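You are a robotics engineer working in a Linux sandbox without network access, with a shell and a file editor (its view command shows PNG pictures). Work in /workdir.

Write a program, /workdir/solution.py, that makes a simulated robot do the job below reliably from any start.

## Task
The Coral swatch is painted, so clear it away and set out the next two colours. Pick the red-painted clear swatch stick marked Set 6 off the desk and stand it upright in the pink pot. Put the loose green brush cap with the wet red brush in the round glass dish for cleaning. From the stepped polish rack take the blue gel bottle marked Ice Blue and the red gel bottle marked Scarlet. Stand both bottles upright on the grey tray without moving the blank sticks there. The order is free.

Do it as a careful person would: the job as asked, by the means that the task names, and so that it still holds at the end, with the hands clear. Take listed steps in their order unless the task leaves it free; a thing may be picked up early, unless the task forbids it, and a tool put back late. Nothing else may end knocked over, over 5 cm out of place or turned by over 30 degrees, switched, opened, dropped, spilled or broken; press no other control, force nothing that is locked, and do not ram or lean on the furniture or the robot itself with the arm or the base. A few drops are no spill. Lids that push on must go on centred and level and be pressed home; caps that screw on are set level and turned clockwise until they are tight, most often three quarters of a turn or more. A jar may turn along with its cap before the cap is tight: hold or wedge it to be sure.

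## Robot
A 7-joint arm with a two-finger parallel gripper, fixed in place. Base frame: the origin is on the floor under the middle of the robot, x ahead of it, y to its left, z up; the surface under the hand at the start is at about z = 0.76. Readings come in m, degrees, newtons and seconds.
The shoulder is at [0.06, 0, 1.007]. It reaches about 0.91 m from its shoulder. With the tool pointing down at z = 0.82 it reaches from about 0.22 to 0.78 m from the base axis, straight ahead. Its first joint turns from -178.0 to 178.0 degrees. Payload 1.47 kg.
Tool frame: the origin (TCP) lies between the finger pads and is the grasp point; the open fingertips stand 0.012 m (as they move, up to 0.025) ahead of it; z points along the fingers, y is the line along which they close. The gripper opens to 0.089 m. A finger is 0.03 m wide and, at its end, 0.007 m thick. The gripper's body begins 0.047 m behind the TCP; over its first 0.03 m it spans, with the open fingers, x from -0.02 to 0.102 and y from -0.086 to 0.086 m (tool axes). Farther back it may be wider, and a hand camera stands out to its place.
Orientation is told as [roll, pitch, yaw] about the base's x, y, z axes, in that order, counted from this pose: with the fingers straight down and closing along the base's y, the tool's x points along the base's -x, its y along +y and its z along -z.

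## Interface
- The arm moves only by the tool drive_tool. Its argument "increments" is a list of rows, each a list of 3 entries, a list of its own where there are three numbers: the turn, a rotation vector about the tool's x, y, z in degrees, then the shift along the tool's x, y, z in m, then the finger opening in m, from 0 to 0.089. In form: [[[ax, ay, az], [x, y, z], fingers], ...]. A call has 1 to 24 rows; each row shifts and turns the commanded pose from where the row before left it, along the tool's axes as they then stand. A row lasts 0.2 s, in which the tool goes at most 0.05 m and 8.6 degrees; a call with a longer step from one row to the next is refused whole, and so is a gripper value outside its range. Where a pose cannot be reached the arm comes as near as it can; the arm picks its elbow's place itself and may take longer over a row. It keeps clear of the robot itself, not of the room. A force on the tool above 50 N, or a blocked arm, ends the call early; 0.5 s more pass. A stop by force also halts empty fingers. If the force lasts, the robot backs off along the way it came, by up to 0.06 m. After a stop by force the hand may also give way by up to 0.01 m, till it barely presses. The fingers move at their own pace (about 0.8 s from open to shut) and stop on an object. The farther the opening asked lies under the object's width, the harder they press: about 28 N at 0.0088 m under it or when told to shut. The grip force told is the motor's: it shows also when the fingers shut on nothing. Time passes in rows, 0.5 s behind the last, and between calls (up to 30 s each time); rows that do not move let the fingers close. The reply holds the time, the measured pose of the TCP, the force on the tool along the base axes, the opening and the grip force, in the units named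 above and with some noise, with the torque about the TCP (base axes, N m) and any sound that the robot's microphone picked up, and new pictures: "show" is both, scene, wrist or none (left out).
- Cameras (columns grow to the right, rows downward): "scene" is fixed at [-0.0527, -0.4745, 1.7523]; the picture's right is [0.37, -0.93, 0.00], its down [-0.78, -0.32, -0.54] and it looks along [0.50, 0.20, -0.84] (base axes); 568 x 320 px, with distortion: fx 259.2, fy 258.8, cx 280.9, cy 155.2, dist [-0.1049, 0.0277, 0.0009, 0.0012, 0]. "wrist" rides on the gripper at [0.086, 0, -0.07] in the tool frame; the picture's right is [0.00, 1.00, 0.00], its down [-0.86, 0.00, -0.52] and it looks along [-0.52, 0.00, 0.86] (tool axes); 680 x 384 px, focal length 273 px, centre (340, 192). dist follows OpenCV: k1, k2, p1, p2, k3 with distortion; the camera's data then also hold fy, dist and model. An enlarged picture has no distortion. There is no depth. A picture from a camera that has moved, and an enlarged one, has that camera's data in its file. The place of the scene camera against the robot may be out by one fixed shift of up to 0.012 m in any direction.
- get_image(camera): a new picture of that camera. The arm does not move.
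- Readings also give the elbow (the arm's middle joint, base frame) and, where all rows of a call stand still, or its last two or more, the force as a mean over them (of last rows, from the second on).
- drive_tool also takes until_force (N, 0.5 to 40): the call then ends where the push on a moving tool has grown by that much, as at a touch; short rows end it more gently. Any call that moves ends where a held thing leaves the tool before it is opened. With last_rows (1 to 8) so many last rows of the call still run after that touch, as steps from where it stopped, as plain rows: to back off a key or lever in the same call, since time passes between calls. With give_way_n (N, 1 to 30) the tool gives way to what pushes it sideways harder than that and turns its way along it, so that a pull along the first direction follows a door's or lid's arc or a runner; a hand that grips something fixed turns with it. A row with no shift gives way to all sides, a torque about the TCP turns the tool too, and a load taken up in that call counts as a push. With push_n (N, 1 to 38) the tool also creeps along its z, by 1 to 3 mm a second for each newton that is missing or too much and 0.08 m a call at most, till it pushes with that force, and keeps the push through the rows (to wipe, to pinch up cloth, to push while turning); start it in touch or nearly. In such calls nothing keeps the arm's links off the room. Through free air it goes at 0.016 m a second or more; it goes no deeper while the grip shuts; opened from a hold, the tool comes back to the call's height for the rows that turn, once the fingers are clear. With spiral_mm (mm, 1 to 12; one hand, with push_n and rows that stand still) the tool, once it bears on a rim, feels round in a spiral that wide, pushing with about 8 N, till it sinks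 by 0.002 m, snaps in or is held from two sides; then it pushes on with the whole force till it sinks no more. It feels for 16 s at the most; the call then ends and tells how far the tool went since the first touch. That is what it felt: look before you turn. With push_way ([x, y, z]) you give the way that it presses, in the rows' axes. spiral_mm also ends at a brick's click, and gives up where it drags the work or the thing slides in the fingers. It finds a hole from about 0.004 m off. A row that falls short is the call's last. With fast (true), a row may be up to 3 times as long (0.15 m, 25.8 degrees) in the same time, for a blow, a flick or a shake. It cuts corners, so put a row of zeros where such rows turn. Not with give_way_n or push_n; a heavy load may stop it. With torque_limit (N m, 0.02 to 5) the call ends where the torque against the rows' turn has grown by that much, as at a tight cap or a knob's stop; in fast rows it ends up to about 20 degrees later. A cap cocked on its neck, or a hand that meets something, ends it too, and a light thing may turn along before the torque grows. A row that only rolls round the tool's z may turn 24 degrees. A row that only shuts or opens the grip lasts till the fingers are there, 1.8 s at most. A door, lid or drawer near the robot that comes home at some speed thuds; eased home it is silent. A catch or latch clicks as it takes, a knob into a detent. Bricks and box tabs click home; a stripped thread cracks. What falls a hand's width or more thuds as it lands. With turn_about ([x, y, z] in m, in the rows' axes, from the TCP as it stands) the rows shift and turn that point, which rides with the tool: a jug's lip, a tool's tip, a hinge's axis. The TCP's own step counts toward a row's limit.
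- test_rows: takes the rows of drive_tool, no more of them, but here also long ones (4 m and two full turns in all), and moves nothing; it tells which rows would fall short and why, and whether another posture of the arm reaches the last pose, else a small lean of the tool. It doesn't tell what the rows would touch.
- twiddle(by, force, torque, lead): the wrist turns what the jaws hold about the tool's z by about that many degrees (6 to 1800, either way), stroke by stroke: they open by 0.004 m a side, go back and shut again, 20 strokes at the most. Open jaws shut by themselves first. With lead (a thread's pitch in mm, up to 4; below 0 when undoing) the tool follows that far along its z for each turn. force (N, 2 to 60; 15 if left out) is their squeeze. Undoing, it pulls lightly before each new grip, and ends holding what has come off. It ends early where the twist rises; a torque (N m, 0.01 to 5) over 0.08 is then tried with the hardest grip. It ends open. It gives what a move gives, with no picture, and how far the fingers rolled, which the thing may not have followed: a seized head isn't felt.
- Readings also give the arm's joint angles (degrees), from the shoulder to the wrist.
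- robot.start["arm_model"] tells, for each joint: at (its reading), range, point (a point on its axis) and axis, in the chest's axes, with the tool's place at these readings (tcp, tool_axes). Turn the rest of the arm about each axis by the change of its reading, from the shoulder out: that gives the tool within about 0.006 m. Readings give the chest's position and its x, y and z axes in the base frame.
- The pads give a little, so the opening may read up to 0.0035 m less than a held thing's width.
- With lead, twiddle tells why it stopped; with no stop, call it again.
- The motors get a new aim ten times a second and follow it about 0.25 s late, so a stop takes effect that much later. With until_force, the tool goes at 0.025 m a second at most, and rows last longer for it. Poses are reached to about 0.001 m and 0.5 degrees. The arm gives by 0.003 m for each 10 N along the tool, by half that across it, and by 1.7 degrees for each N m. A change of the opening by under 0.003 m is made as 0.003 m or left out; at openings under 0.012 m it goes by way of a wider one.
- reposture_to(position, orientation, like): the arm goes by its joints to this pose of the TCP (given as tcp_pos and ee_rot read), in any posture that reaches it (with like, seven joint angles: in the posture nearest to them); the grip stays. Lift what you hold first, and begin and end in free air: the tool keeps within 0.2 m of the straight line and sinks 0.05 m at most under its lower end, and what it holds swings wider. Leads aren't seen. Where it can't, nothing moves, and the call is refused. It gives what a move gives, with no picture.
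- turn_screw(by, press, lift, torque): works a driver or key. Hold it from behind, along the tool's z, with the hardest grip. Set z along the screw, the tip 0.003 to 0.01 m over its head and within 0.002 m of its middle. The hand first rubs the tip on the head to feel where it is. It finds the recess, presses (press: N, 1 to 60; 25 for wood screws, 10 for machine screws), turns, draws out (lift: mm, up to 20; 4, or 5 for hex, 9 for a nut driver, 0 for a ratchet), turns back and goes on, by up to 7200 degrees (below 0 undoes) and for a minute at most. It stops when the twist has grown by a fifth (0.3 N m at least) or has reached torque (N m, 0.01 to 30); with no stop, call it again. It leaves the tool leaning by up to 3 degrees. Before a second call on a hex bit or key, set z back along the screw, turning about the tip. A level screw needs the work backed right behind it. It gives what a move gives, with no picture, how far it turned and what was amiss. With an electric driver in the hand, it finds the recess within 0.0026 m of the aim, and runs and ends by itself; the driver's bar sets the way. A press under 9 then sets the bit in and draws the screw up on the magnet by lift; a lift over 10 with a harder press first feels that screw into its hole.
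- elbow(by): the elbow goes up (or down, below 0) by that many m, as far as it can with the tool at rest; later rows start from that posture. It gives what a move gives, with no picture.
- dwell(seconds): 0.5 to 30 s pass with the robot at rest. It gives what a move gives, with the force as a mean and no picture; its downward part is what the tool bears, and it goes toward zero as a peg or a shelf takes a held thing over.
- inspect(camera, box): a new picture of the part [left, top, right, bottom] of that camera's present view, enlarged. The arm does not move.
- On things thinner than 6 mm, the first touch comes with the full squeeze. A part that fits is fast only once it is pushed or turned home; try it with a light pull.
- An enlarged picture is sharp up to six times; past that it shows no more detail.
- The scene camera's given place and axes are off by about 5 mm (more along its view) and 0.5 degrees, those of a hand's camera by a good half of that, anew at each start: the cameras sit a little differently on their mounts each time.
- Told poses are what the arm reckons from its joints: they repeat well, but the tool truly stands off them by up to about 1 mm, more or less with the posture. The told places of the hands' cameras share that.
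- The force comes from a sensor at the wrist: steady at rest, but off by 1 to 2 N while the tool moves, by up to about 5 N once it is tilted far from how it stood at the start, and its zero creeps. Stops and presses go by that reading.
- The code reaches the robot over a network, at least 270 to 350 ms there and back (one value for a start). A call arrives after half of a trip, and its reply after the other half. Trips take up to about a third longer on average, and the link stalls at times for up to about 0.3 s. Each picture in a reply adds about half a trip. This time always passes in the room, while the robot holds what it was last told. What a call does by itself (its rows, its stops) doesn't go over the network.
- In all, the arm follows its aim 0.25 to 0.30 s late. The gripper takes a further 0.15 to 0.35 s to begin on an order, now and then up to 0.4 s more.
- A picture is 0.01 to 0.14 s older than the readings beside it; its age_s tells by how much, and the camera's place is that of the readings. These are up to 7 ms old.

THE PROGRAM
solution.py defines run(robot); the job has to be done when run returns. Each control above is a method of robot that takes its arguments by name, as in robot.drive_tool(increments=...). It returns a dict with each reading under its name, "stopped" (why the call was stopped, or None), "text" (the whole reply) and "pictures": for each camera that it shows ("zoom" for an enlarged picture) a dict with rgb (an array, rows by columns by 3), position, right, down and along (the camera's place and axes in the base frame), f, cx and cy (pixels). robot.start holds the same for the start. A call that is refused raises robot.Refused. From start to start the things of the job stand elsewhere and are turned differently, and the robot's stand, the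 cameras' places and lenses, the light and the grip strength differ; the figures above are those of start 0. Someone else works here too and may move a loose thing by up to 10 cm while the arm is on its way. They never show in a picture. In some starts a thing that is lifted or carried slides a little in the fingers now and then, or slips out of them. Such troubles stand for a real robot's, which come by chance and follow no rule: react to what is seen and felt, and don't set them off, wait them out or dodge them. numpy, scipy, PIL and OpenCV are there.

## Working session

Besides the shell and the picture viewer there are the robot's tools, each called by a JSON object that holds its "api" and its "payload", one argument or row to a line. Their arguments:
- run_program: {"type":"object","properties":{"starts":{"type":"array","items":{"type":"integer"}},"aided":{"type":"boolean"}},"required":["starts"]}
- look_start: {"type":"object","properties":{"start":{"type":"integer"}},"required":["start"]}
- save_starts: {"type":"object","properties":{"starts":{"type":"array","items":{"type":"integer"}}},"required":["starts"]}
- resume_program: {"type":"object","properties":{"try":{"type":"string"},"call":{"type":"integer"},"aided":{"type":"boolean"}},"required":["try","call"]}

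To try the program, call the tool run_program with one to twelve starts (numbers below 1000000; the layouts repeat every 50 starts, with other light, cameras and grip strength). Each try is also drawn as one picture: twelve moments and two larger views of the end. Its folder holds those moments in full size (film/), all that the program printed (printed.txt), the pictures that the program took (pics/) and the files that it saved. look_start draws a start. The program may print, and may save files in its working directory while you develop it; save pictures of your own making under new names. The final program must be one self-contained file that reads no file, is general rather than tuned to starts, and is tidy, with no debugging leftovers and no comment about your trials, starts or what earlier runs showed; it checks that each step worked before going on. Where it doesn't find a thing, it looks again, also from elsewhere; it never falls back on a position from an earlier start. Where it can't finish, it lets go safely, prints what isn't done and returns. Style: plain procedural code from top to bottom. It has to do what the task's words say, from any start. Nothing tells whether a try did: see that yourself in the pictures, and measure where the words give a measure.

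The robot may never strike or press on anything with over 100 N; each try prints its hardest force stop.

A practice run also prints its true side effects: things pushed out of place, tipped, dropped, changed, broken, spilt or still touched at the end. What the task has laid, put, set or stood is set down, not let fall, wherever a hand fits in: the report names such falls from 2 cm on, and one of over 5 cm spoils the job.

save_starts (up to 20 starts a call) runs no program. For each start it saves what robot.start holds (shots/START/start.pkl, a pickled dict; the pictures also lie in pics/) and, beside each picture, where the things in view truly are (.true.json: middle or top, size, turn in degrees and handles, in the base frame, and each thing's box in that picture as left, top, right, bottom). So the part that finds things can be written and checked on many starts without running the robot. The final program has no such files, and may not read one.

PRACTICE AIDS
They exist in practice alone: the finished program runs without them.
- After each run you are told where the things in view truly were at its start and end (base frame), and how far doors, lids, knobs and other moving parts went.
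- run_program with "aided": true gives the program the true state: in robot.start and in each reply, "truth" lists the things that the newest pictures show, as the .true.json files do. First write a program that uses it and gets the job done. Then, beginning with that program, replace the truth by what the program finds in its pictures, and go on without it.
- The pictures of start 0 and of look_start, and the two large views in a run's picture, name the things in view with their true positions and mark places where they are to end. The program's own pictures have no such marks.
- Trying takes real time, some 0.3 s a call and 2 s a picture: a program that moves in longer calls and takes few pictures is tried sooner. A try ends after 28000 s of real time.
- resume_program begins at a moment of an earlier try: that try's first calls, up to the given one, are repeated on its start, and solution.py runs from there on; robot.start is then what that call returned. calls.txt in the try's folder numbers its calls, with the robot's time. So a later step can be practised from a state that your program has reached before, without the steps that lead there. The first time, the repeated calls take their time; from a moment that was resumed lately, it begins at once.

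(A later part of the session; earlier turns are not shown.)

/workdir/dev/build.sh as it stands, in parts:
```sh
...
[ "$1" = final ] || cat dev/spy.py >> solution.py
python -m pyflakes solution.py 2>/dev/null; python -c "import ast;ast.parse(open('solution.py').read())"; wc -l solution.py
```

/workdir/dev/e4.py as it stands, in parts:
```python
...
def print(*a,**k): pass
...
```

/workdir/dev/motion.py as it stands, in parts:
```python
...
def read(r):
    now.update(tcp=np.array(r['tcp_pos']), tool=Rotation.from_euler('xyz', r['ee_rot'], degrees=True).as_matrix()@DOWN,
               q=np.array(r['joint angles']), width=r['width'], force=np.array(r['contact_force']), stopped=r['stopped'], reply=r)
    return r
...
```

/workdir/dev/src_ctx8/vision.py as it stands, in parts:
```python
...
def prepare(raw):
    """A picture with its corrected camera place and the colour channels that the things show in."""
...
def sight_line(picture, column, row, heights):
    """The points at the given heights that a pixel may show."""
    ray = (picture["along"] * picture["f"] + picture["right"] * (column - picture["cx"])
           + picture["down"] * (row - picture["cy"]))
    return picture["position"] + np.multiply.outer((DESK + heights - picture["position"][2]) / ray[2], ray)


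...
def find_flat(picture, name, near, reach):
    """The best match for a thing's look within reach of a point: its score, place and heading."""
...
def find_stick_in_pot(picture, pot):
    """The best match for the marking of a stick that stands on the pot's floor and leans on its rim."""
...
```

```bash
cd /workdir; cat > dev/lint.py <<'E'
import ast,builtins,symtable,re
src=open('/workdir/solution.py').read(); tree=ast.parse(src)
top=symtable.symtable(src,'s','exec')
defined={s.get_name() for s in top.get_symbols() if s.is_assigned() or s.is_imported() or s.is_namespace()}
loads={n.id for n in ast.walk(tree) if isinstance(n,ast.Name) and isinstance(n.ctx,ast.Load)}
print('unused globals',sorted(defined-loads))
def walk(t):
    for s in t.get_symbols():
        if s.is_global() and s.get_name() not in defined and not hasattr(builtins,s.get_name()): print('undefined',t.get_name(),s.get_name())
    for c in t.get_children(): walk(c)
walk(top)
for f in ast.walk(tree):
    if isinstance(f,ast.FunctionDef):
        st={n.id for n in ast.walk(f) if isinstance(n,ast.Name) and isinstance(n.ctx,ast.Store)}|{a.arg for a in f.args.args}
        ld={n.id for n in ast.walk(f) if isinstance(n,ast.Name) and isinstance(n.ctx,ast.Load)}
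        if st-ld-{'_'}: print('unused in',f.name,st-ld-{'_'})
print('long',[i+1 for i,l in enumerate(src.splitlines()) if len(l)>120],'trailing',[i+1 for i,l in enumerate(src.splitlines()) if l!=l.rstrip()])
keys=set(re.findall(r'now\["([\w -]+)"\]',src)); print(sorted(keys))
E
python dev/lint.py; sed -i 's/^python -m pyflakes solution.py 2>\/dev\/null; //' dev/build.sh; cat dev/build.sh
```

```text
unused globals ['run']
long [] trailing []
['blocked', 'close-up', 'clutter', 'handled', 'homes', 'joints', 'lost', 'opening', 'origin', 'overview', 'picture', 'position', 'robot', 'rotation', 'squeeze', 'stopped', 'surveys', 'tcp', 'tool', 'width']
#!/bin/sh
cd /workdir
cat src/head.py src/arm.py src/vision.py src/job.py > solution.py
[ "$1" = final ] || cat dev/spy.py >> solution.py
python -c "import ast;ast.parse(open('solution.py').read())"; wc -l solution.py
```

{"api": "run_program", "payload": {
  "starts": [20]
}}

```text
start 20: the program ran to its end; ended at 407 s after 262 calls; force stops 0; side effects: none; picture: runs/062_start20/film.png
truly, at the start (base frame, m): swatch stick middle [0.433, -0.287, 0.762], turned 130.0 degrees; brush pot middle [0.394, -0.077, 0.798], turned 42.0 degrees; gel polish bottle middle [0.84, 0.179, 0.785], turned -121.0 degrees; swatch tray top [0.58, -0.595, 0.763], turned -90.0 degrees; gel polish bottle middle [0.908, 0.138, 0.817], turned -106.0 degrees; brush cap middle [0.566, -0.336, 0.768], turned 16.0 degrees; glass dish middle [0.404, -0.454, 0.775], turned 45.0 degrees; marker pen middle [0.501, -0.061, 0.766], turned 17.0 degrees; emery board middle [0.5, 0.18, 0.762], turned -82.0 degrees; gel polish box lid middle [0.614, -0.058, 0.779], turned to -0.0 degrees (shut 0.0, open 150.0); marker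 cap middle [0.517, -0.112, 0.766], turned 17.0 degrees; gel polish box middle [0.616, -0.057, 0.769], turned -72.0 degrees
truly, at the end (base frame, m): brush pot middle [0.394, -0.077, 0.798], turned 42.0 degrees; gel polish bottle middle [0.527, -0.634, 0.783], turned 172.0 degrees; swatch tray top [0.58, -0.595, 0.763], turned -90.0 degrees; gel polish bottle middle [0.527, -0.553, 0.783], turned -165.0 degrees; brush cap middle [0.405, -0.458, 0.783], turned 40.0 degrees; glass dish middle [0.404, -0.454, 0.775], turned 45.0 degrees; brush cap middle [0.527, -0.553, 0.797], turned -165.0 degrees; brush cap middle [0.527, -0.634, 0.797], turned 172.0 degrees; swatch stick middle [0.555, -0.597, 0.765], turned 86.0 degrees; swatch stick middle [0.582, -0.595, 0.765], turned 91.0 degrees; swatch tray middle [0.58, -0.595, 0.764], turned -90.0 degrees; swatch stick middle [0.609, -0.597, 0.765], turned 88.0 degrees; swatch stick middle [0.636, -0.595, 0.765], turned 93.0 degrees; brush cap middle [0.646, -0.421, 0.794], turned -89.0 degrees; brush cap middle [0.673, -0.42, 0.794], turned 3.0 degrees; cleanser pump middle [0.799, -0.58, 0.888], slid to -0.0 (shut 0.0, open 0.012)
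truly, parts that move: gel polish box lid turns from 0 (shut) to 150 (open) degrees: -0 at the start, -0 to -0 on the way, -0 at the end; nail tip case lid turns from 0 (shut) to 115 (open) degrees: -0 at the start, -0 to -0 on the way, -0 at the end; ten second key slides from 0 (shut) to 2 (open) mm: -0 at the start, -0 to -0 on the way, -0 at the end; thirty second key slides from 0 (shut) to 2 (open) mm: -0 at the start, -0 to -0 on the way, -0 at the end; sixty second key slides from 0 (shut) to 2 (open) mm: -0 at the start, -0 to -0 on the way, -0 at the end; low heat key slides from 0 (shut) to 2 (open) mm: -0 at the start, -0 to -0 on the way, -0 at the end; cleanser pump slides from 0 (shut) to 12 (open) mm: -0 at the start, -0 to -0 on the way, -0 at the end
Done: swatch stick upright in the pink pot.
Done: brush cap in the glass dish.
Done: Ice Blue bottle on the tray.
Done: Scarlet bottle on the tray.
```

```bash
cd /workdir; cp solution.py dev/final_v1.py; ls runs/062_start20 runs/062_start20/pics | head -30; ls runs/062_start20/pics | wc -l; tail -45 runs/062_start20/calls.txt | cut -c1-140; cat dev/sheet.py
```

```text
runs/062_start20:
calls.txt
film
film.png
pics
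printed.txt
solution.py

runs/062_start20/pics:
000_scene.json
000_scene.png
000_wrist.json
000_wrist.png
003_wrist.json
003_wrist.png
007_wrist.json
007_wrist.png
011_wrist.json
011_wrist.png
014_wrist.json
014_wrist.png
018_wrist.json
018_wrist.png
022_wrist.json
022_wrist.png
025_wrist.json
025_wrist.png
029_wrist.json
029_wrist.png
032_wrist.json
168
218 355.5 s drive_tool
219 357.1 s drive_tool
220 358.6 s drive_tool
221 359.9 s drive_tool
222 362.2 s drive_tool
223 363.8 s drive_tool
224 365.9 s reposture_to
225 366.9 s drive_tool
226 369.0 s drive_tool
227 370.3 s drive_tool
228 371.6 s drive_tool
229 371.9 s get_image
230 372.6 s inspect
231 373.3 s get_image
232 373.8 s inspect
233 375.4 s drive_tool
234 377.8 s reposture_to
235 378.9 s drive_tool
236 380.0 s drive_tool
237 380.3 s get_image
238 381.0 s inspect
239 381.6 s inspect
240 383.9 s drive_tool
241 386.0 s reposture_to
242 387.1 s drive_tool
243 388.2 s drive_tool
244 388.6 s get_image
245 389.2 s inspect
246 390.6 s drive_tool
247 392.8 s reposture_to
248 393.9 s drive_tool
249 395.2 s drive_tool
250 395.6 s get_image
251 396.2 s inspect
252 396.9 s get_image
253 397.4 s inspect
254 398.9 s drive_tool
255 400.0 s reposture_to
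256 401.2 s drive_tool
257 402.5 s drive_tool
258 402.9 s get_image
259 403.6 s inspect
260 404.2 s get_image
261 404.7 s inspect
262 406.3 s drive_tool
import sys,pickle,cv2,numpy as np,os
def load(f):
    if f.endswith('.pkl'):
        d=pickle.load(open(f,'rb')); return d[0]['rgb'][:,:,::-1].copy()
    return cv2.imread(f)
out=sys.argv[1]; n=int(sys.argv[2]); sc=float(sys.argv[3])
ims=[]
for f in sys.argv[4:]:
    im=load(f); im=cv2.resize(im,(int(680*sc),int(384*sc)),interpolation=cv2.INTER_CUBIC if sc>1 else cv2.INTER_AREA)
    cv2.putText(im,os.path.basename(f)[:-4],(5,16),0,0.5,(0,255,255),1); ims.append(im)
while len(ims)%n: ims.append(ims[0]*0)
cv2.imwrite(out,np.vstack([np.hstack(ims[i:i+n]) for i in range(0,len(ims),n)]))
```

{"api": "run_program", "payload": {
  "starts": [21,22,23,24,25,26,27,28,29]
}}

```text
start 21: the program ran to its end; ended at 433 s after 264 calls; force stops 0; side effects: none; picture: runs/063_start21/film.png
truly, at the start (base frame, m): brush pot middle [0.342, -0.127, 0.798], turned -76.0 degrees; gel polish bottle middle [0.84, 0.179, 0.785], turned -121.0 degrees; swatch tray top [0.58, -0.595, 0.763], turned -90.0 degrees; brush cap middle [0.566, -0.336, 0.768], turned 16.0 degrees; glass dish middle [0.26, -0.467, 0.775], turned -49.0 degrees; marker cap middle [0.517, -0.112, 0.766], turned 17.0 degrees; gel polish bottle middle [0.608, -0.22, 0.78], turned 55.0 degrees; marker pen middle [0.501, -0.061, 0.766], turned 17.0 degrees; gel polish box lid middle [0.614, -0.058, 0.779], turned to -0.0 degrees (shut 0.0, open 150.0); brush cap middle [0.646, -0.421, 0.794], turned -89.0 degrees; gel polish box middle [0.616, -0.057, 0.769], turned -72.0 degrees; ten second key middle [0.751, -0.162, 0.851],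 slid to -0.0 (shut 0.0, open 0.002); low heat key middle [0.757, -0.222, 0.851], slid to -0.0 (shut 0.0, open 0.002); brush cap middle [0.673, -0.42, 0.794], turned 3.0 degrees; thirty second key middle [0.766, -0.18, 0.855], slid to -0.0 (shut 0.0, open 0.002); sixty second key middle [0.768, -0.201, 0.855], slid to -0.0 (shut 0.0, open 0.002)
truly, at the end (base frame, m): brush pot middle [0.342, -0.127, 0.798], turned -76.0 degrees; gel polish bottle middle [0.528, -0.635, 0.783], turned 172.0 degrees; swatch tray top [0.58, -0.595, 0.763], turned -90.0 degrees; gel polish bottle middle [0.527, -0.554, 0.783], turned -165.0 degrees; glass dish middle [0.26, -0.467, 0.775], turned -49.0 degrees; brush cap middle [0.527, -0.554, 0.797], turned -165.0 degrees; brush cap middle [0.528, -0.635, 0.797], turned 172.0 degrees; swatch stick middle [0.555, -0.597, 0.765], turned 86.0 degrees; swatch stick middle [0.582, -0.595, 0.765], turned 91.0 degrees; swatch tray middle [0.58, -0.595, 0.764], turned -90.0 degrees; swatch stick middle [0.609, -0.597, 0.765], turned 88.0 degrees; swatch stick middle [0.636, -0.595, 0.765], turned 93.0 degrees; brush cap middle [0.646, -0.421, 0.794], turned -89.0 degrees; brush cap middle [0.673, -0.42, 0.794], turned 3.0 degrees; cleanser pump middle [0.799, -0.58, 0.888], slid to -0.0 (shut 0.0, open 0.012); base coat bottle middle [0.646, -0.421, 0.78], turned -89.0 degrees
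truly, parts that move: gel polish box lid turns from 0 (shut) to 150 (open) degrees: -0 at the start, -0 to -0 on the way, -0 at the end; ten second key slides from 0 (shut) to 2 (open) mm: -0 at the start, -0 to -0 on the way, -0 at the end; low heat key slides from 0 (shut) to 2 (open) mm: -0 at the start, -0 to -0 on the way, -0 at the end; thirty second key slides from 0 (shut) to 2 (open) mm: -0 at the start, -0 to -0 on the way, -0 at the end; sixty second key slides from 0 (shut) to 2 (open) mm: -0 at the start, -0 to -0 on the way, -0 at the end; nail tip case lid turns from 0 (shut) to 115 (open) degrees: -0 at the start, -0 to -0 on the way, -0 at the end; cleanser pump slides from 0 (shut) to 12 (open) mm: -0 at the start, -0 to -0 on the way, -0 at the end
Done: swatch stick upright in the pink pot.
Done: brush cap in the glass dish.
Done: Ice Blue bottle on the tray.
Done: Scarlet bottle on the tray.

start 22: the program ran to its end; ended at 420 s after 264 calls; force stops 0; side effects: none; picture: runs/063_start22/film.png
truly, at the start (base frame, m): swatch stick middle [0.271, -0.094, 0.762], turned -107.0 degrees; brush pot middle [0.315, 0.147, 0.798], turned -132.0 degrees; gel polish bottle middle [0.84, 0.179, 0.785], turned -121.0 degrees; swatch tray top [0.58, -0.595, 0.763], turned -90.0 degrees; brush cap middle [0.566, -0.336, 0.768], turned 16.0 degrees; glass dish middle [0.273, -0.256, 0.775], turned 37.0 degrees; gel polish bottle middle [0.508, -0.244, 0.78], turned -74.0 degrees; marker cap middle [0.517, -0.112, 0.766], turned 17.0 degrees; marker pen middle [0.501, -0.061, 0.766], turned 17.0 degrees; brush cap middle [0.646, -0.421, 0.794], turned -89.0 degrees; gel polish box lid middle [0.614, -0.058, 0.779],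 turned to -0.0 degrees (shut 0.0, open 150.0); brush cap middle [0.673, -0.42, 0.794], turned 3.0 degrees; base coat bottle middle [0.646, -0.421, 0.78], turned -89.0 degrees; business card middle [0.667, -0.346, 0.76], turned -120.0 degrees; gel polish box middle [0.616, -0.057, 0.769], turned -72.0 degrees; low heat key middle [0.757, -0.222, 0.851], slid to -0.0 (shut 0.0, open 0.002)
truly, at the end (base frame, m): brush pot middle [0.314, 0.146, 0.798], turned -131.0 degrees; gel polish bottle middle [0.527, -0.637, 0.783], turned 172.0 degrees; swatch tray top [0.58, -0.595, 0.763], turned -90.0 degrees; gel polish bottle middle [0.526, -0.555, 0.783], turned -165.0 degrees; brush cap middle [0.276, -0.254, 0.783], turned 130.0 degrees; glass dish middle [0.273, -0.256, 0.775], turned 37.0 degrees; brush cap middle [0.526, -0.555, 0.797], turned -165.0 degrees; brush cap middle [0.527, -0.637, 0.797], turned 172.0 degrees; swatch stick middle [0.555, -0.597, 0.765], turned 86.0 degrees; swatch stick middle [0.582, -0.595, 0.765], turned 91.0 degrees; swatch tray middle [0.58, -0.595, 0.764], turned -90.0 degrees; swatch stick middle [0.609, -0.597, 0.765], turned 88.0 degrees; swatch stick middle [0.636, -0.595, 0.765], turned 93.0 degrees; brush cap middle [0.646, -0.421, 0.794], turned -89.0 degrees; brush cap middle [0.673, -0.42, 0.794], turned 3.0 degrees; cleanser pump middle [0.799, -0.58, 0.888], slid to -0.0 (shut 0.0, open 0.012)
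truly, parts that move: gel polish box lid turns from 0 (shut) to 150 (open) degrees: -0 at the start, -0 to -0 on the way, -0 at the end; low heat key slides from 0 (shut) to 2 (open) mm: -0 at the start, -0 to -0 on the way, -0 at the end; nail tip case lid turns from 0 (shut) to 115 (open) degrees: -0 at the start, -0 to -0 on the way, -0 at the end; ten second key slides from 0 (shut) to 2 (open) mm: -0 at the start, -0 to -0 on the way, -0 at the end; thirty second key slides from 0 (shut) to 2 (open) mm: -0 at the start, -0 to -0 on the way, -0 at the end; sixty second key slides from 0 (shut) to 2 (open) mm: -0 at the start, -0 to -0 on the way, -0 at the end; cleanser pump slides from 0 (shut) to 12 (open) mm: -0 at the start, -0 to -0 on the way, -0 at the end
Done: swatch stick upright in the pink pot.
Done: brush cap in the glass dish.
Done: Ice Blue bottle on the tray.
Done: Scarlet bottle on the tray.

start 23: the program ran to its end; ended at 452 s after 262 calls; force stops 0; side effects: none; picture: runs/063_start23/film.png
truly, at the start (base frame, m): swatch stick middle [0.389, -0.231, 0.762], turned -55.0 degrees; brush pot middle [0.335, -0.087, 0.798], turned -86.0 degrees; gel polish bottle middle [0.84, 0.179, 0.785], turned -121.0 degrees; swatch tray top [0.58, -0.595, 0.763], turned -90.0 degrees; brush cap middle [0.566, -0.336, 0.768], turned 16.0 degrees; glass dish middle [0.45, -0.535, 0.775], turned -73.0 degrees; gel polish bottle middle [0.489, -0.471, 0.78], turned -15.0 degrees
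truly, at the end (base frame, m): brush pot middle [0.334, -0.087, 0.798], turned -87.0 degrees; gel polish bottle middle [0.529, -0.634, 0.783], turned 172.0 degrees; swatch tray top [0.58, -0.595, 0.763], turned -90.0 degrees; gel polish bottle middle [0.525, -0.553, 0.783], turned -166.0 degrees; brush cap middle [0.453, -0.538, 0.783], turned 36.0 degrees; glass dish middle [0.45, -0.535, 0.775], turned -73.0 degrees; brush cap middle [0.525, -0.553, 0.797], turned -166.0 degrees; brush cap middle [0.529, -0.634, 0.797], turned 172.0 degrees; swatch stick middle [0.555, -0.597, 0.765], turned 86.0 degrees; swatch stick middle [0.582, -0.595, 0.765], turned 91.0 degrees; swatch tray middle [0.58, -0.595, 0.764], turned -90.0 degrees; swatch stick middle [0.609, -0.597, 0.765], turned 88.0 degrees; swatch stick middle [0.636, -0.595, 0.765], turned 93.0 degrees; gel polish bottle middle [0.489, -0.471, 0.78], turned -15.0 degrees; brush cap middle [0.646, -0.421, 0.794], turned -89.0 degrees; brush cap middle [0.673, -0.42, 0.794], turned 3.0 degrees
truly, parts that move: gel polish box lid turns from 0 (shut) to 150 (open) degrees: -0 at the start, -0 to -0 on the way, -0 at the end; nail tip case lid turns from 0 (shut) to 115 (open) degrees: -0 at the start, -0 to -0 on the way, -0 at the end; ten second key slides from 0 (shut) to 2 (open) mm: -0 at the start, -0 to -0 on the way, -0 at the end; thirty second key slides from 0 (shut) to 2 (open) mm: -0 at the start, -0 to -0 on the way, -0 at the end; sixty second key slides from 0 (shut) to 2 (open) mm: -0 at the start, -0 to -0 on the way, -0 at the end; low heat key slides from 0 (shut) to 2 (open) mm: -0 at the start, -0 to -0 on the way, -0 at the end; cleanser pump slides from 0 (shut) to 12 (open) mm: -0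 at the start, -0 to -0 on the way, -0 at the end
Done: swatch stick upright in the pink pot.
Done: brush cap in the glass dish.
Done: Ice Blue bottle on the tray.
Done: Scarlet bottle on the tray.

start 24: the program ran to its end; ended at 418 s after 263 calls; force stops 0; side effects: none; picture: runs/063_start24/film.png
truly, at the start (base frame, m): swatch stick middle [0.243, -0.127, 0.762], turned -101.0 degrees; brush pot middle [0.433, 0.105, 0.798], turned -19.0 degrees; gel polish bottle middle [0.84, 0.129, 0.785], turned -121.0 degrees; swatch tray top [0.58, -0.645, 0.763], turned -90.0 degrees; gel polish bottle middle [0.908, 0.088, 0.817], turned -106.0 degrees; brush cap middle [0.566, -0.386, 0.768], turned 16.0 degrees; glass dish middle [0.449, -0.326, 0.775], turned -38.0 degrees; emery board middle [0.5, 0.13, 0.762], turned -82.0 degrees; gel brush middle [0.543, 0.29, 0.764], turned -9.0 degrees; dotting tool middle [0.506, 0.395, 0.764], turned 15.0 degrees; liner brush middle [0.6, 0.317, 0.764], turned 7.0 degrees; nail tip case lid middle [0.719, 0.17, 0.779], turned to -0.0 degrees (shut 0.0, open 115.0); false nail tip middle [0.72, 0.198, 0.764], turned -8.0 degrees; nail tip case middle [0.72, 0.17, 0.769], turned -90.0 degrees; jar lid middle [0.72, 0.1, 0.781], turned -90.0 degrees; false nail tip middle [0.724, 0.18, 0.764], turned -2.0 degrees
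truly, at the end (base frame, m): brush pot middle [0.433, 0.105, 0.798], turned -19.0 degrees; gel polish bottle middle [0.53, -0.683, 0.783], turned 174.0 degrees; swatch tray top [0.58, -0.645, 0.763], turned -90.0 degrees; gel polish bottle middle [0.527, -0.604, 0.783], turned -164.0 degrees; brush cap middle [0.453, -0.328, 0.783], turned 50.0 degrees; glass dish middle [0.45, -0.326, 0.775], turned -37.0 degrees; brush cap middle [0.527, -0.604, 0.797], turned -164.0 degrees; brush cap middle [0.53, -0.683, 0.797], turned 174.0 degrees; swatch stick middle [0.555, -0.647, 0.765], turned 86.0 degrees; swatch stick middle [0.582, -0.645, 0.765], turned 91.0 degrees; swatch tray middle [0.58, -0.645, 0.764], turned -90.0 degrees; swatch stick middle [0.609, -0.647, 0.765], turned 88.0 degrees; swatch stick middle [0.636, -0.645, 0.765], turned 93.0 degrees; brush cap middle [0.646, -0.471, 0.794], turned -89.0 degrees; brush cap middle [0.673, -0.469, 0.794], turned 3.0 degrees; cleanser pump middle [0.799, -0.63, 0.888], slid to -0.0 (shut 0.0, open 0.012)
truly, parts that move: nail tip case lid turns from 0 (shut) to 115 (open) degrees: -0 at the start, -0 to -0 on the way, -0 at the end; gel polish box lid turns from 0 (shut) to 150 (open) degrees: -0 at the start, -0 to -0 on the way, -0 at the end; ten second key slides from 0 (shut) to 2 (open) mm: -0 at the start, -0 to -0 on the way, -0 at the end; thirty second key slides from 0 (shut) to 2 (open) mm: -0 at the start, -0 to -0 on the way, -0 at the end; sixty second key slides from 0 (shut) to 2 (open) mm: -0 at the start, -0 to -0 on the way, -0 at the end; low heat key slides from 0 (shut) to 2 (open) mm: -0 at the start, -0 to -0 on the way, -0 at the end; cleanser pump slides from 0 (shut) to 12 (open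) mm: -0 at the start, -0 to -0 on the way, -0 at the end
Done: swatch stick upright in the pink pot.
Done: brush cap in the glass dish.
Done: Ice Blue bottle on the tray.
Done: Scarlet bottle on the tray.

start 25: the program ran to its end; ended at 457 s after 269 calls; force stops 0; side effects: none; picture: runs/063_start25/film.png
truly, at the start (base frame, m): swatch stick middle [0.323, -0.311, 0.762], turned 49.0 degrees; brush pot middle [0.266, 0.193, 0.798], turned 133.0 degrees; swatch tray top [0.58, -0.595, 0.763], turned -90.0 degrees; brush cap middle [0.566, -0.336, 0.768], turned 16.0 degrees; glass dish middle [0.286, -0.42, 0.775], turned 77.0 degrees
truly, at the end (base frame, m): brush pot middle [0.265, 0.192, 0.798], turned 135.0 degrees; gel polish bottle middle [0.527, -0.635, 0.783], turned 172.0 degrees; swatch tray top [0.58, -0.595, 0.763], turned -90.0 degrees; gel polish bottle middle [0.526, -0.554, 0.783], turned -165.0 degrees; brush cap middle [0.286, -0.424, 0.782], turned -5.0 degrees; glass dish middle [0.286, -0.421, 0.775], turned 77.0 degrees; brush cap middle [0.526, -0.554, 0.797], turned -165.0 degrees; brush cap middle [0.527, -0.635, 0.797], turned 172.0 degrees; swatch stick middle [0.555, -0.597, 0.765], turned 86.0 degrees; swatch stick middle [0.582, -0.595, 0.765], turned 91.0 degrees; swatch tray middle [0.58, -0.595, 0.764], turned -90.0 degrees; swatch stick middle [0.609, -0.597, 0.765], turned 88.0 degrees; swatch stick middle [0.636, -0.595, 0.765], turned 93.0 degrees; brush cap middle [0.646, -0.421, 0.794], turned -89.0 degrees; brush cap middle [0.673, -0.42, 0.794], turned 3.0 degrees; cleanser pump middle [0.799, -0.58, 0.888], slid to -0.0 (shut 0.0, open 0.012)
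truly, parts that move: gel polish box lid turns from 0 (shut) to 150 (open) degrees: -0 at the start, -0 to -0 on the way, -0 at the end; nail tip case lid turns from 0 (shut) to 115 (open) degrees: -0 at the start, -0 to -0 on the way, -0 at the end; ten second key slides from 0 (shut) to 2 (open) mm: -0 at the start, -0 to -0 on the way, -0 at the end; thirty second key slides from 0 (shut) to 2 (open) mm: -0 at the start, -0 to -0 on the way, -0 at the end; sixty second key slides from 0 (shut) to 2 (open) mm: -0 at the start, -0 to -0 on the way, -0 at the end; low heat key slides from 0 (shut) to 2 (open) mm: -0 at the start, -0 to -0 on the way, -0 at the end; cleanser pump slides from 0 (shut) to 12 (open) mm: -0 at the start, -0 to -0 on the way, -0 at the end
Done: swatch stick upright in the pink pot.
Done: brush cap in the glass dish.
Done: Ice Blue bottle on the tray.
Done: Scarlet bottle on the tray.

start 26: the program ran to its end; ended at 471 s after 298 calls; force stops 0; side effects: none; picture: runs/063_start26/film.png
truly, at the start (base frame, m): swatch stick middle [0.387, -0.417, 0.762], turned -174.0 degrees; brush pot middle [0.239, -0.062, 0.798], turned 17.0 degrees; swatch tray top [0.58, -0.595, 0.763], turned -90.0 degrees; gel polish bottle middle [0.908, 0.138, 0.817], turned -106.0 degrees; brush cap middle [0.566, -0.336, 0.768], turned 16.0 degrees; glass dish middle [0.387, -0.323, 0.775], turned -93.0 degrees; marker pen middle [0.501, -0.061, 0.766], turned 17.0 degrees; marker cap middle [0.517, -0.112, 0.766], turned 17.0 degrees; gel polish box lid middle [0.614, -0.058, 0.779], turned to -0.0 degrees (shut 0.0, open 150.0); gel polish bottle middle [0.59, -0.215, 0.78], turned -162.0 degrees; gel polish box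 middle [0.616, -0.057, 0.769], turned -72.0 degrees; mixing cup middle [0.679, -0.039, 0.768], turned -90.0 degrees; emery board middle [0.5, 0.18, 0.762], turned -82.0 degrees; ten second key middle [0.751, -0.162, 0.851], slid to -0.0 (shut 0.0, open 0.002); nail buffer middle [0.708, -0.052, 0.779], turned -87.0 degrees; nail buffer middle [0.704, -0.051, 0.766], turned -86.0 degrees
truly, at the end (base frame, m): brush pot middle [0.239, -0.062, 0.798], turned 17.0 degrees; gel polish bottle middle [0.527, -0.639, 0.783], turned 172.0 degrees; swatch tray top [0.58, -0.595, 0.763], turned -90.0 degrees; gel polish bottle middle [0.526, -0.556, 0.783], turned -165.0 degrees; brush cap middle [0.391, -0.326, 0.783], turned 76.0 degrees; glass dish middle [0.387, -0.324, 0.775], turned -94.0 degrees; brush cap middle [0.526, -0.556, 0.797], turned -165.0 degrees; brush cap middle [0.527, -0.639, 0.797], turned 172.0 degrees; swatch stick middle [0.555, -0.597, 0.765], turned 86.0 degrees; swatch stick middle [0.582, -0.595, 0.765], turned 91.0 degrees; swatch tray middle [0.58, -0.595, 0.764], turned -90.0 degrees; swatch stick middle [0.609, -0.597, 0.765], turned 88.0 degrees; swatch stick middle [0.636, -0.595, 0.765], turned 93.0 degrees; brush cap middle [0.646, -0.421, 0.794], turned -89.0 degrees; brush cap middle [0.673, -0.42, 0.794], turned 3.0 degrees; cleanser pump middle [0.799, -0.58, 0.888], slid to -0.0 (shut 0.0, open 0.012)
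truly, parts that move: gel polish box lid turns from 0 (shut) to 150 (open) degrees: -0 at the start, -0 to -0 on the way, -0 at the end; ten second key slides from 0 (shut) to 2 (open) mm: -0 at the start, -0 to -0 on the way, -0 at the end; nail tip case lid turns from 0 (shut) to 115 (open) degrees: -0 at the start, -0 to -0 on the way, -0 at the end; thirty second key slides from 0 (shut) to 2 (open) mm: -0 at the start, -0 to -0 on the way, -0 at the end; sixty second key slides from 0 (shut) to 2 (open) mm: -0 at the start, -0 to -0 on the way, -0 at the end; low heat key slides from 0 (shut) to 2 (open) mm: -0 at the start, -0 to -0 on the way, -0 at the end; cleanser pump slides from 0 (shut) to 12 (open) mm: -0 at the start, -0 to -0 on the way, -0 at the end
Setback with the Ice Blue bottle: stopped in row 5: the held thing left the tool; the commanded pose is now the measured one.
Done: swatch stick upright in the pink pot.
Done: brush cap in the glass dish.
Done: Ice Blue bottle on the tray.
Done: Scarlet bottle on the tray.

start 27: the program ran to its end; ended at 429 s after 266 calls; force stops 0; side effects: none; picture: runs/063_start27/film.png
truly, at the start (base frame, m): swatch stick middle [0.406, -0.231, 0.762], turned 172.0 degrees; brush pot middle [0.404, 0.117, 0.798], turned 95.0 degrees; swatch tray top [0.58, -0.595, 0.763], turned -90.0 degrees; gel polish bottle middle [0.908, 0.138, 0.817], turned -106.0 degrees; brush cap middle [0.566, -0.336, 0.768], turned 16.0 degrees; glass dish middle [0.282, -0.503, 0.775], turned -157.0 degrees
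truly, at the end (base frame, m): brush pot middle [0.404, 0.117, 0.798], turned 95.0 degrees; gel polish bottle middle [0.531, -0.636, 0.783], turned 173.0 degrees; swatch tray top [0.58, -0.595, 0.763], turned -90.0 degrees; gel polish bottle middle [0.527, -0.554, 0.783], turned -165.0 degrees; brush cap middle [0.286, -0.505, 0.783], turned -14.0 degrees; glass dish middle [0.282, -0.503, 0.775], turned -157.0 degrees; brush cap middle [0.527, -0.554, 0.797], turned -165.0 degrees; brush cap middle [0.531, -0.636, 0.797], turned 173.0 degrees; swatch stick middle [0.555, -0.597, 0.765], turned 86.0 degrees; swatch stick middle [0.582, -0.595, 0.765], turned 91.0 degrees; swatch tray middle [0.58, -0.595, 0.764], turned -90.0 degrees; swatch stick middle [0.609, -0.597, 0.765], turned 88.0 degrees; swatch stick middle [0.636, -0.595, 0.765], turned 93.0 degrees; brush cap middle [0.646, -0.421, 0.794], turned -89.0 degrees; brush cap middle [0.673, -0.42, 0.794], turned 3.0 degrees; cleanser pump middle [0.799, -0.58, 0.888], slid to -0.0 (shut 0.0, open 0.012)
truly, parts that move: gel polish box lid turns from 0 (shut) to 150 (open) degrees: -0 at the start, -0 to -0 on the way, -0 at the end; nail tip case lid turns from 0 (shut) to 115 (open) degrees: -0 at the start, -0 to -0 on the way, -0 at the end; ten second key slides from 0 (shut) to 2 (open) mm: -0 at the start, -0 to -0 on the way, -0 at the end; thirty second key slides from 0 (shut) to 2 (open) mm: -0 at the start, -0 to -0 on the way, -0 at the end; sixty second key slides from 0 (shut) to 2 (open) mm: -0 at the start, -0 to -0 on the way, -0 at the end; low heat key slides from 0 (shut) to 2 (open) mm: -0 at the start, -0 to -0 on the way, -0 at the end; cleanser pump slides from 0 (shut) to 12 (open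) mm: -0 at the start, -0 to -0 on the way, -0 at the end
Done: swatch stick upright in the pink pot.
Done: brush cap in the glass dish.
Done: Ice Blue bottle on the tray.
Done: Scarlet bottle on the tray.

start 28: the program ran to its end; ended at 456 s after 291 calls; force stops 0; side effects: none; picture: runs/063_start28/film.png
truly, at the start (base frame, m): swatch stick middle [0.354, -0.4, 0.762], turned 88.0 degrees; brush pot middle [0.309, -0.176, 0.798], turned 161.0 degrees; gel polish bottle middle [0.84, 0.179, 0.785], turned -121.0 degrees; swatch tray top [0.58, -0.595, 0.763], turned -90.0 degrees; gel polish bottle middle [0.908, 0.138, 0.817], turned -106.0 degrees; brush cap middle [0.566, -0.336, 0.768], turned 16.0 degrees; glass dish middle [0.362, -0.613, 0.775], turned 24.0 degrees; marker cap middle [0.517, -0.112, 0.766], turned 17.0 degrees; marker pen middle [0.501, -0.061, 0.766], turned 17.0 degrees; gel polish box lid middle [0.614, -0.058, 0.779], turned to -0.0 degrees (shut 0.0, open 150.0); gel polish box middle [0.616, -0.057, 0.769], turned -72.0 degrees; ten second key middle [0.751, -0.162, 0.851], slid to -0.0 (shut 0.0, open 0.002); thirty second key middle [0.766, -0.18, 0.855], slid to -0.0 (shut 0.0, open 0.002); low heat key middle [0.757, -0.222, 0.851], slid to -0.0 (shut 0.0, open 0.002); sixty second key middle [0.768, -0.201, 0.855], slid to -0.0 (shut 0.0, open 0.002); mixing cup middle [0.679, -0.039, 0.768], turned -90.0 degrees
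truly, at the end (base frame, m): brush pot middle [0.309, -0.176, 0.798], turned 161.0 degrees; gel polish bottle middle [0.529, -0.636, 0.783], turned 172.0 degrees; swatch tray top [0.58, -0.595, 0.763], turned -90.0 degrees; gel polish bottle middle [0.526, -0.555, 0.783], turned -165.0 degrees; brush cap middle [0.363, -0.617, 0.783], turned 25.0 degrees; glass dish middle [0.362, -0.614, 0.775], turned 24.0 degrees; brush cap middle [0.526, -0.555, 0.797], turned -165.0 degrees; brush cap middle [0.529, -0.636, 0.797], turned 172.0 degrees; swatch stick middle [0.555, -0.597, 0.765], turned 86.0 degrees; swatch stick middle [0.582, -0.595, 0.765], turned 91.0 degrees; swatch tray middle [0.58, -0.595, 0.764], turned -90.0 degrees; swatch stick middle [0.609, -0.597, 0.765], turned 88.0 degrees; gel polish bottle middle [0.54, -0.475, 0.78], turned 172.0 degrees; swatch stick middle [0.636, -0.595, 0.765], turned 93.0 degrees; brush cap middle [0.646, -0.421, 0.794], turned -89.0 degrees; brush cap middle [0.673, -0.42, 0.794], turned 3.0 degrees
truly, parts that move: gel polish box lid turns from 0 (shut) to 150 (open) degrees: -0 at the start, -0 to -0 on the way, -0 at the end; ten second key slides from 0 (shut) to 2 (open) mm: -0 at the start, -0 to -0 on the way, -0 at the end; thirty second key slides from 0 (shut) to 2 (open) mm: -0 at the start, -0 to -0 on the way, -0 at the end; low heat key slides from 0 (shut) to 2 (open) mm: -0 at the start, -0 to -0 on the way, -0 at the end; sixty second key slides from 0 (shut) to 2 (open) mm: -0 at the start, -0 to -0 on the way, -0 at the end; nail tip case lid turns from 0 (shut) to 115 (open) degrees: -0 at the start, -0 to -0 on the way, -0 at the end; cleanser pump slides from 0 (shut) to 12 (open) mm: -0 at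 the start, -0 to -0 on the way, -0 at the end
Setback with the Scarlet bottle: stopped in row 5: the held thing left the tool; the commanded pose is now the measured one.
Done: swatch stick upright in the pink pot.
Done: brush cap in the glass dish.
Done: Ice Blue bottle on the tray.
Done: Scarlet bottle on the tray.

start 29: the program ran to its end; ended at 435 s after 271 calls; force stops 0; side effects: none; picture: runs/063_start29/film.png
truly, at the start (base frame, m): swatch stick middle [0.43, -0.317, 0.762], turned 172.0 degrees; brush pot middle [0.243, -0.104, 0.798], turned -4.0 degrees; swatch tray top [0.58, -0.595, 0.763], turned -90.0 degrees; gel polish bottle middle [0.908, 0.138, 0.817], turned -106.0 degrees; brush cap middle [0.566, -0.336, 0.768], turned 16.0 degrees; glass dish middle [0.253, -0.514, 0.775], turned 144.0 degrees
truly, at the end (base frame, m): brush pot middle [0.243, -0.104, 0.798], turned -4.0 degrees; gel polish bottle middle [0.529, -0.636, 0.783], turned 173.0 degrees; swatch tray top [0.58, -0.595, 0.763], turned -90.0 degrees; gel polish bottle middle [0.526, -0.555, 0.783], turned -165.0 degrees; brush cap middle [0.254, -0.517, 0.782], turned 23.0 degrees; glass dish middle [0.253, -0.514, 0.775], turned 144.0 degrees; brush cap middle [0.526, -0.555, 0.797], turned -165.0 degrees; brush cap middle [0.529, -0.636, 0.797], turned 173.0 degrees; swatch stick middle [0.555, -0.597, 0.765], turned 86.0 degrees; swatch stick middle [0.582, -0.595, 0.765], turned 91.0 degrees; swatch tray middle [0.58, -0.595, 0.764], turned -90.0 degrees; swatch stick middle [0.609, -0.597, 0.765], turned 88.0 degrees; swatch stick middle [0.636, -0.595, 0.765], turned 93.0 degrees; brush cap middle [0.646, -0.421, 0.794],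 turned -89.0 degrees; brush cap middle [0.673, -0.42, 0.794], turned 3.0 degrees; cleanser pump middle [0.799, -0.58, 0.888], slid to -0.0 (shut 0.0, open 0.012)
truly, parts that move: gel polish box lid turns from 0 (shut) to 150 (open) degrees: -0 at the start, -0 to -0 on the way, -0 at the end; nail tip case lid turns from 0 (shut) to 115 (open) degrees: -0 at the start, -0 to -0 on the way, -0 at the end; ten second key slides from 0 (shut) to 2 (open) mm: -0 at the start, -0 to -0 on the way, -0 at the end; thirty second key slides from 0 (shut) to 2 (open) mm: -0 at the start, -0 to -0 on the way, -0 at the end; sixty second key slides from 0 (shut) to 2 (open) mm: -0 at the start, -0 to -0 on the way, -0 at the end; low heat key slides from 0 (shut) to 2 (open) mm: -0 at the start, -0 to -0 on the way, -0 at the end; cleanser pump slides from 0 (shut) to 12 (open) mm: -0 at the start, -0 to -0 on the way, -0 at the end
Done: swatch stick upright in the pink pot.
Done: brush cap in the glass dish.
Done: Ice Blue bottle on the tray.
Done: Scarlet bottle on the tray.
```

```bash
cd /workdir; python - <<'E'
import glob,cv2,numpy as np
runs=['runs/062_start20']+['runs/063_start%d'%i for i in range(21,30)]
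rows=[]
for r in runs:
    z=sorted(glob.glob(r+'/pics/*zoom*.png'))
    tiles=[]
    for k in (-6,-5,-2):
        im=cv2.imread(z[k]); h,w=im.shape[:2]
        im=cv2.resize(im[:,(w-h)//2:(w+h)//2],(300,300),interpolation=cv2.INTER_AREA)
        im=np.clip(255*(im/255.)**0.7,0,255).astype(np.uint8)
        cv2.putText(im,r[-2:]+' '+z[k].split('/')[-1][:3],(5,18),0,0.55,(0,255,255),2); tiles.append(im)
    rows.append(np.vstack(tiles))
cv2.imwrite('pics/check_a.png',np.hstack(rows[:5])); cv2.imwrite('pics/check_b.png',np.hstack(rows[5:]))
E
```

```text
(no output)
```

View /workdir/pics/check_a.png

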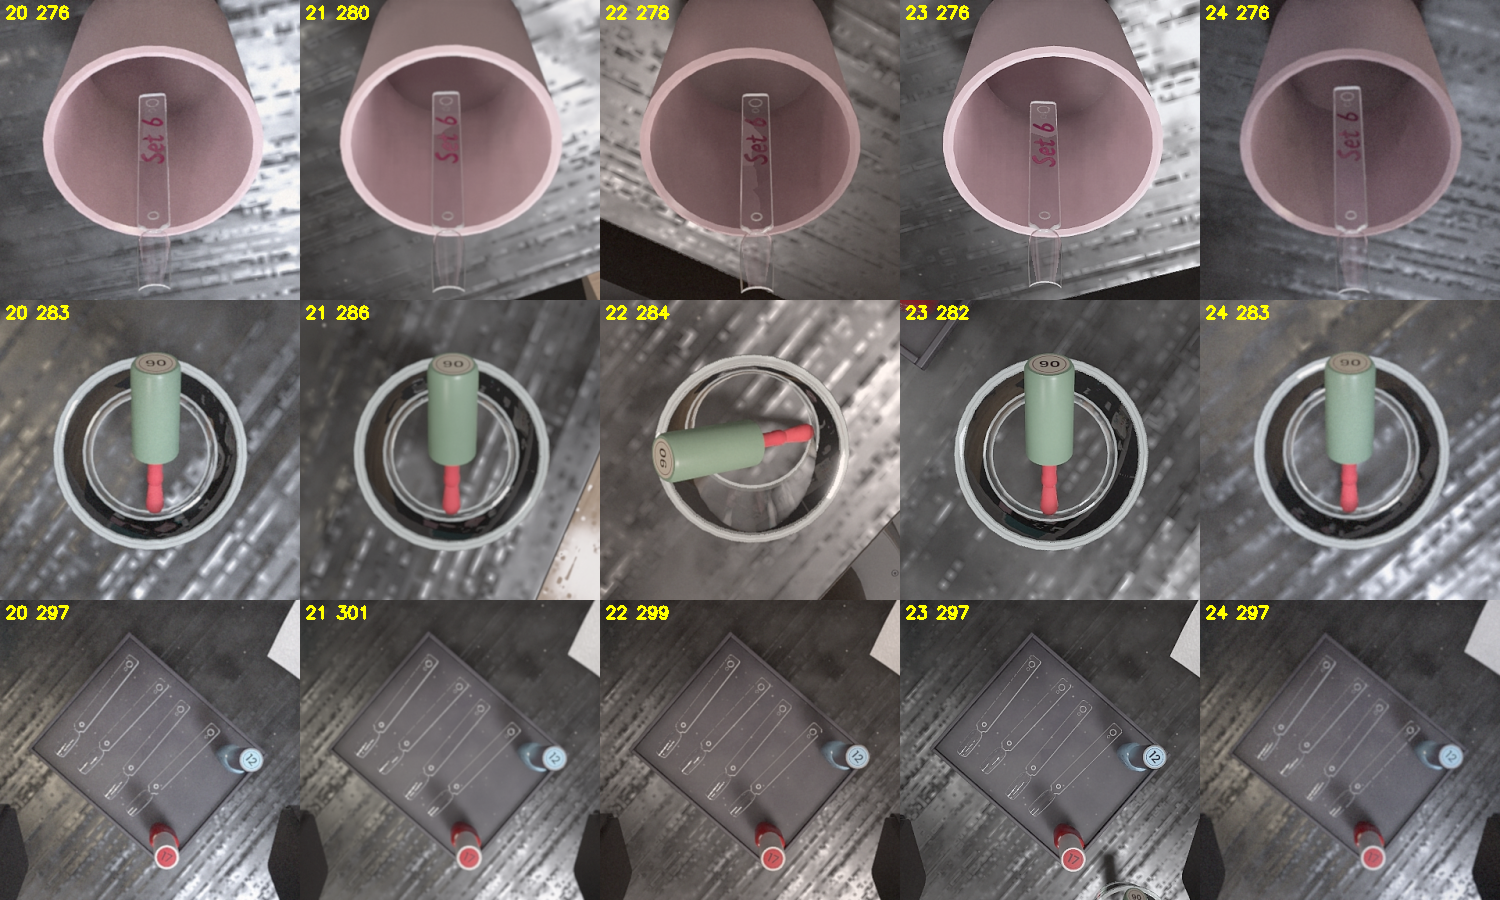

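View /workdir/pics/check_b.png

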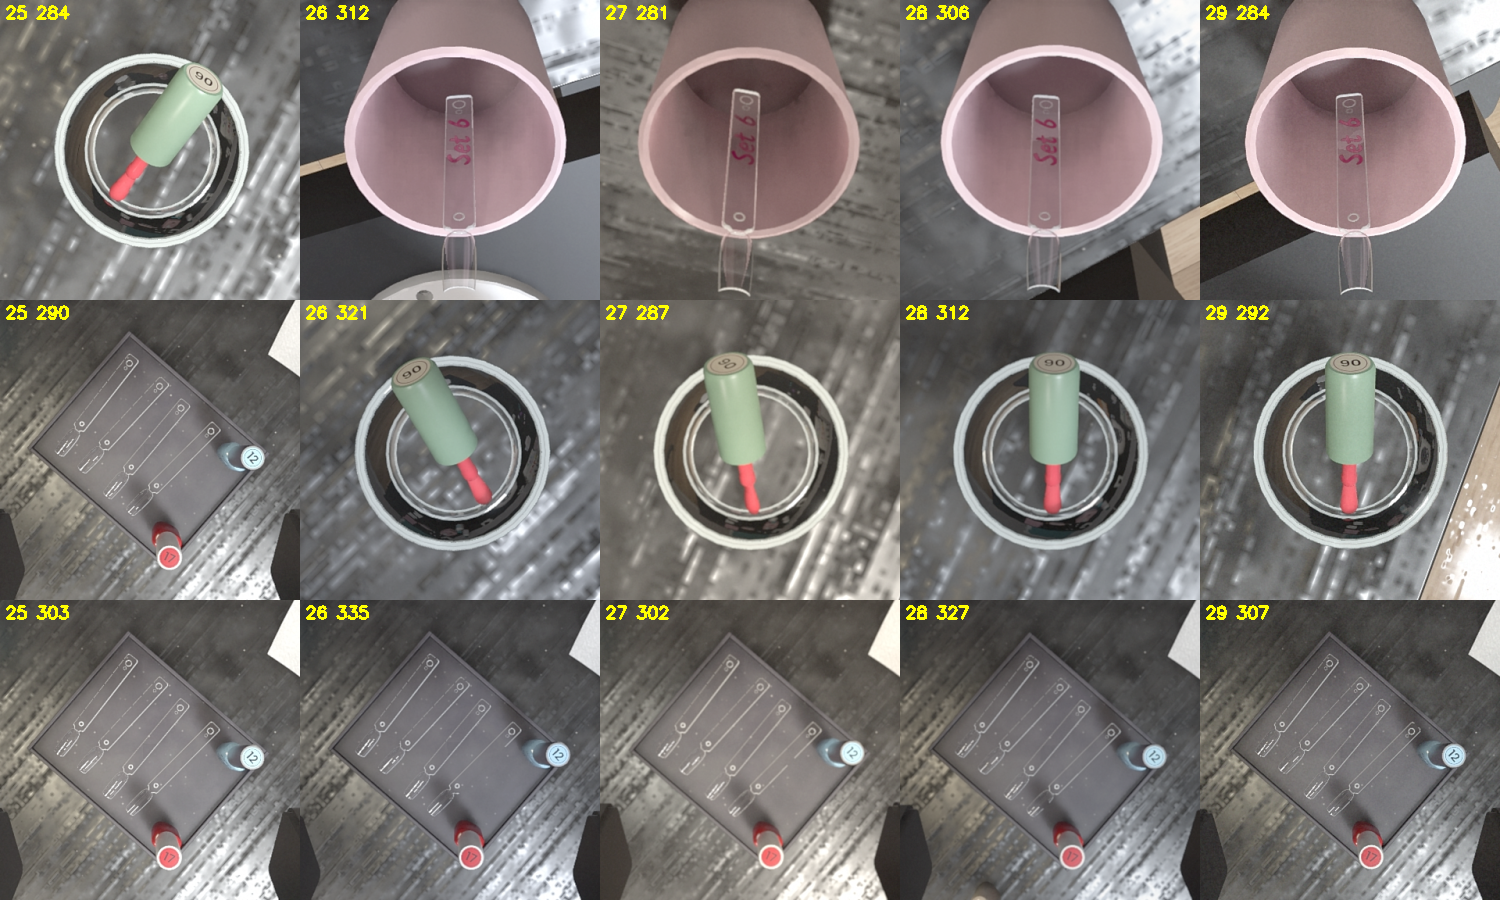

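```bash
cd /workdir; cat > dev/lean.py <<'E'
import glob,json,sys,cv2,numpy as np
sys.path.insert(0,'/workdir'); import solution as S
def load(f):
    d=json.load(open(f[:-4]+'.json')); d['rgb']=cv2.imread(f)[:,:,::-1].copy(); d['position']=np.array(d['position']); return d
for r in sys.argv[1:]:
    z=sorted(glob.glob(r+'/pics/*zoom*.png'))[-10:]
    best=None
    for f in z:
        p=S.prepare(load(f))
        c=S.sight_line(p,p['light'].shape[1]/2,p['light'].shape[0]/2,S.POT_HEIGHT)
        pot=S.find_flat(p,'pot',c,0.012)
        if pot['score']>0.4:
            s=S.find_stick_in_pot(p,pot['place'])
            if s['score']>0.55: best=(f,s)
    print(r,best and (best[0].split('/')[-1],'score %.2f lean %.0f'%(best[1]['score'],best[1]['lean'])))
E
python dev/lean.py runs/062_start20 runs/063_start2*; for s in 26 28; do ls runs/063_start$s/pics/*.png | sed 's/.*\///; s/.png//' | tr '\n' ' ' | cut -c330-1200; echo; done
```

```text
runs/062_start20 ('276_zoom.png', 'score 0.80 lean 10')
runs/063_start21 ('280_zoom.png', 'score 0.85 lean 11')
runs/063_start22 ('278_zoom.png', 'score 0.81 lean 9')
runs/063_start23 ('276_zoom.png', 'score 0.83 lean 9')
runs/063_start24 ('276_zoom.png', 'score 0.81 lean 13')
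runs/063_start25 ('277_zoom.png', 'score 0.82 lean 8')
runs/063_start26 ('312_zoom.png', 'score 0.91 lean 10')
runs/063_start27 ('281_zoom.png', 'score 0.83 lean 11')
runs/063_start28 ('306_zoom.png', 'score 0.81 lean 11')
runs/063_start29 ('284_zoom.png', 'score 0.88 lean 10')
138_zoom 148_wrist 149_zoom 162_wrist 163_zoom 169_wrist 170_zoom 176_wrist 177_zoom 183_wrist 184_zoom 188_wrist 189_zoom 203_wrist 204_zoom 209_wrist 210_zoom 217_wrist 218_zoom 221_wrist 222_zoom 231_wrist 232_zoom 234_wrist 235_zoom 248_wrist 249_zoom 250_wrist 251_zoom 257_wrist 258_zoom 263_wrist 264_zoom 271_wrist 272_zoom 275_wrist 276_zoom 285_wrist 286_zoom 288_wrist 289_zoom 302_wrist 303_zoom 304_wrist 305_zoom 310_wrist 311_zoom 312_zoom 320_wrist 321_zoom 326_wrist 327_zoom 328_wrist 329_zoom 334_wrist 335_zoom 336_wrist 337_zoom 

131_zoom 141_wrist 142_zoom 156_wrist 157_zoom 162_wrist 163_zoom 169_wrist 170_zoom 177_wrist 178_zoom 181_wrist 182_zoom 191_wrist 192_zoom 194_wrist 195_zoom 209_wrist 210_zoom 211_wrist 212_zoom 217_wrist 218_zoom 223_wrist 224_zoom 231_wrist 232_zoom 235_wrist 236_zoom 250_wrist 251_zoom 257_wrist 258_zoom 264_wrist 265_zoom 268_wrist 269_zoom 278_wrist 279_zoom 281_wrist 282_zoom 295_wrist 296_zoom 297_wrist 298_zoom 304_wrist 305_zoom 306_zoom 311_wrist 312_zoom 317_wrist 318_zoom 319_wrist 320_zoom 326_wrist 327_zoom 328_wrist 329_zoom 
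```

```bash
cd /workdir; python dev/sheet.py pics/check_c.png 3 0.75 runs/063_start25/pics/277_zoom.png runs/063_start26/pics/{176_wrist,203_wrist,204_zoom,209_wrist,257_wrist}.png runs/063_start28/pics/{223_wrist,250_wrist,257_wrist}.png
```

```text
(no output)
```

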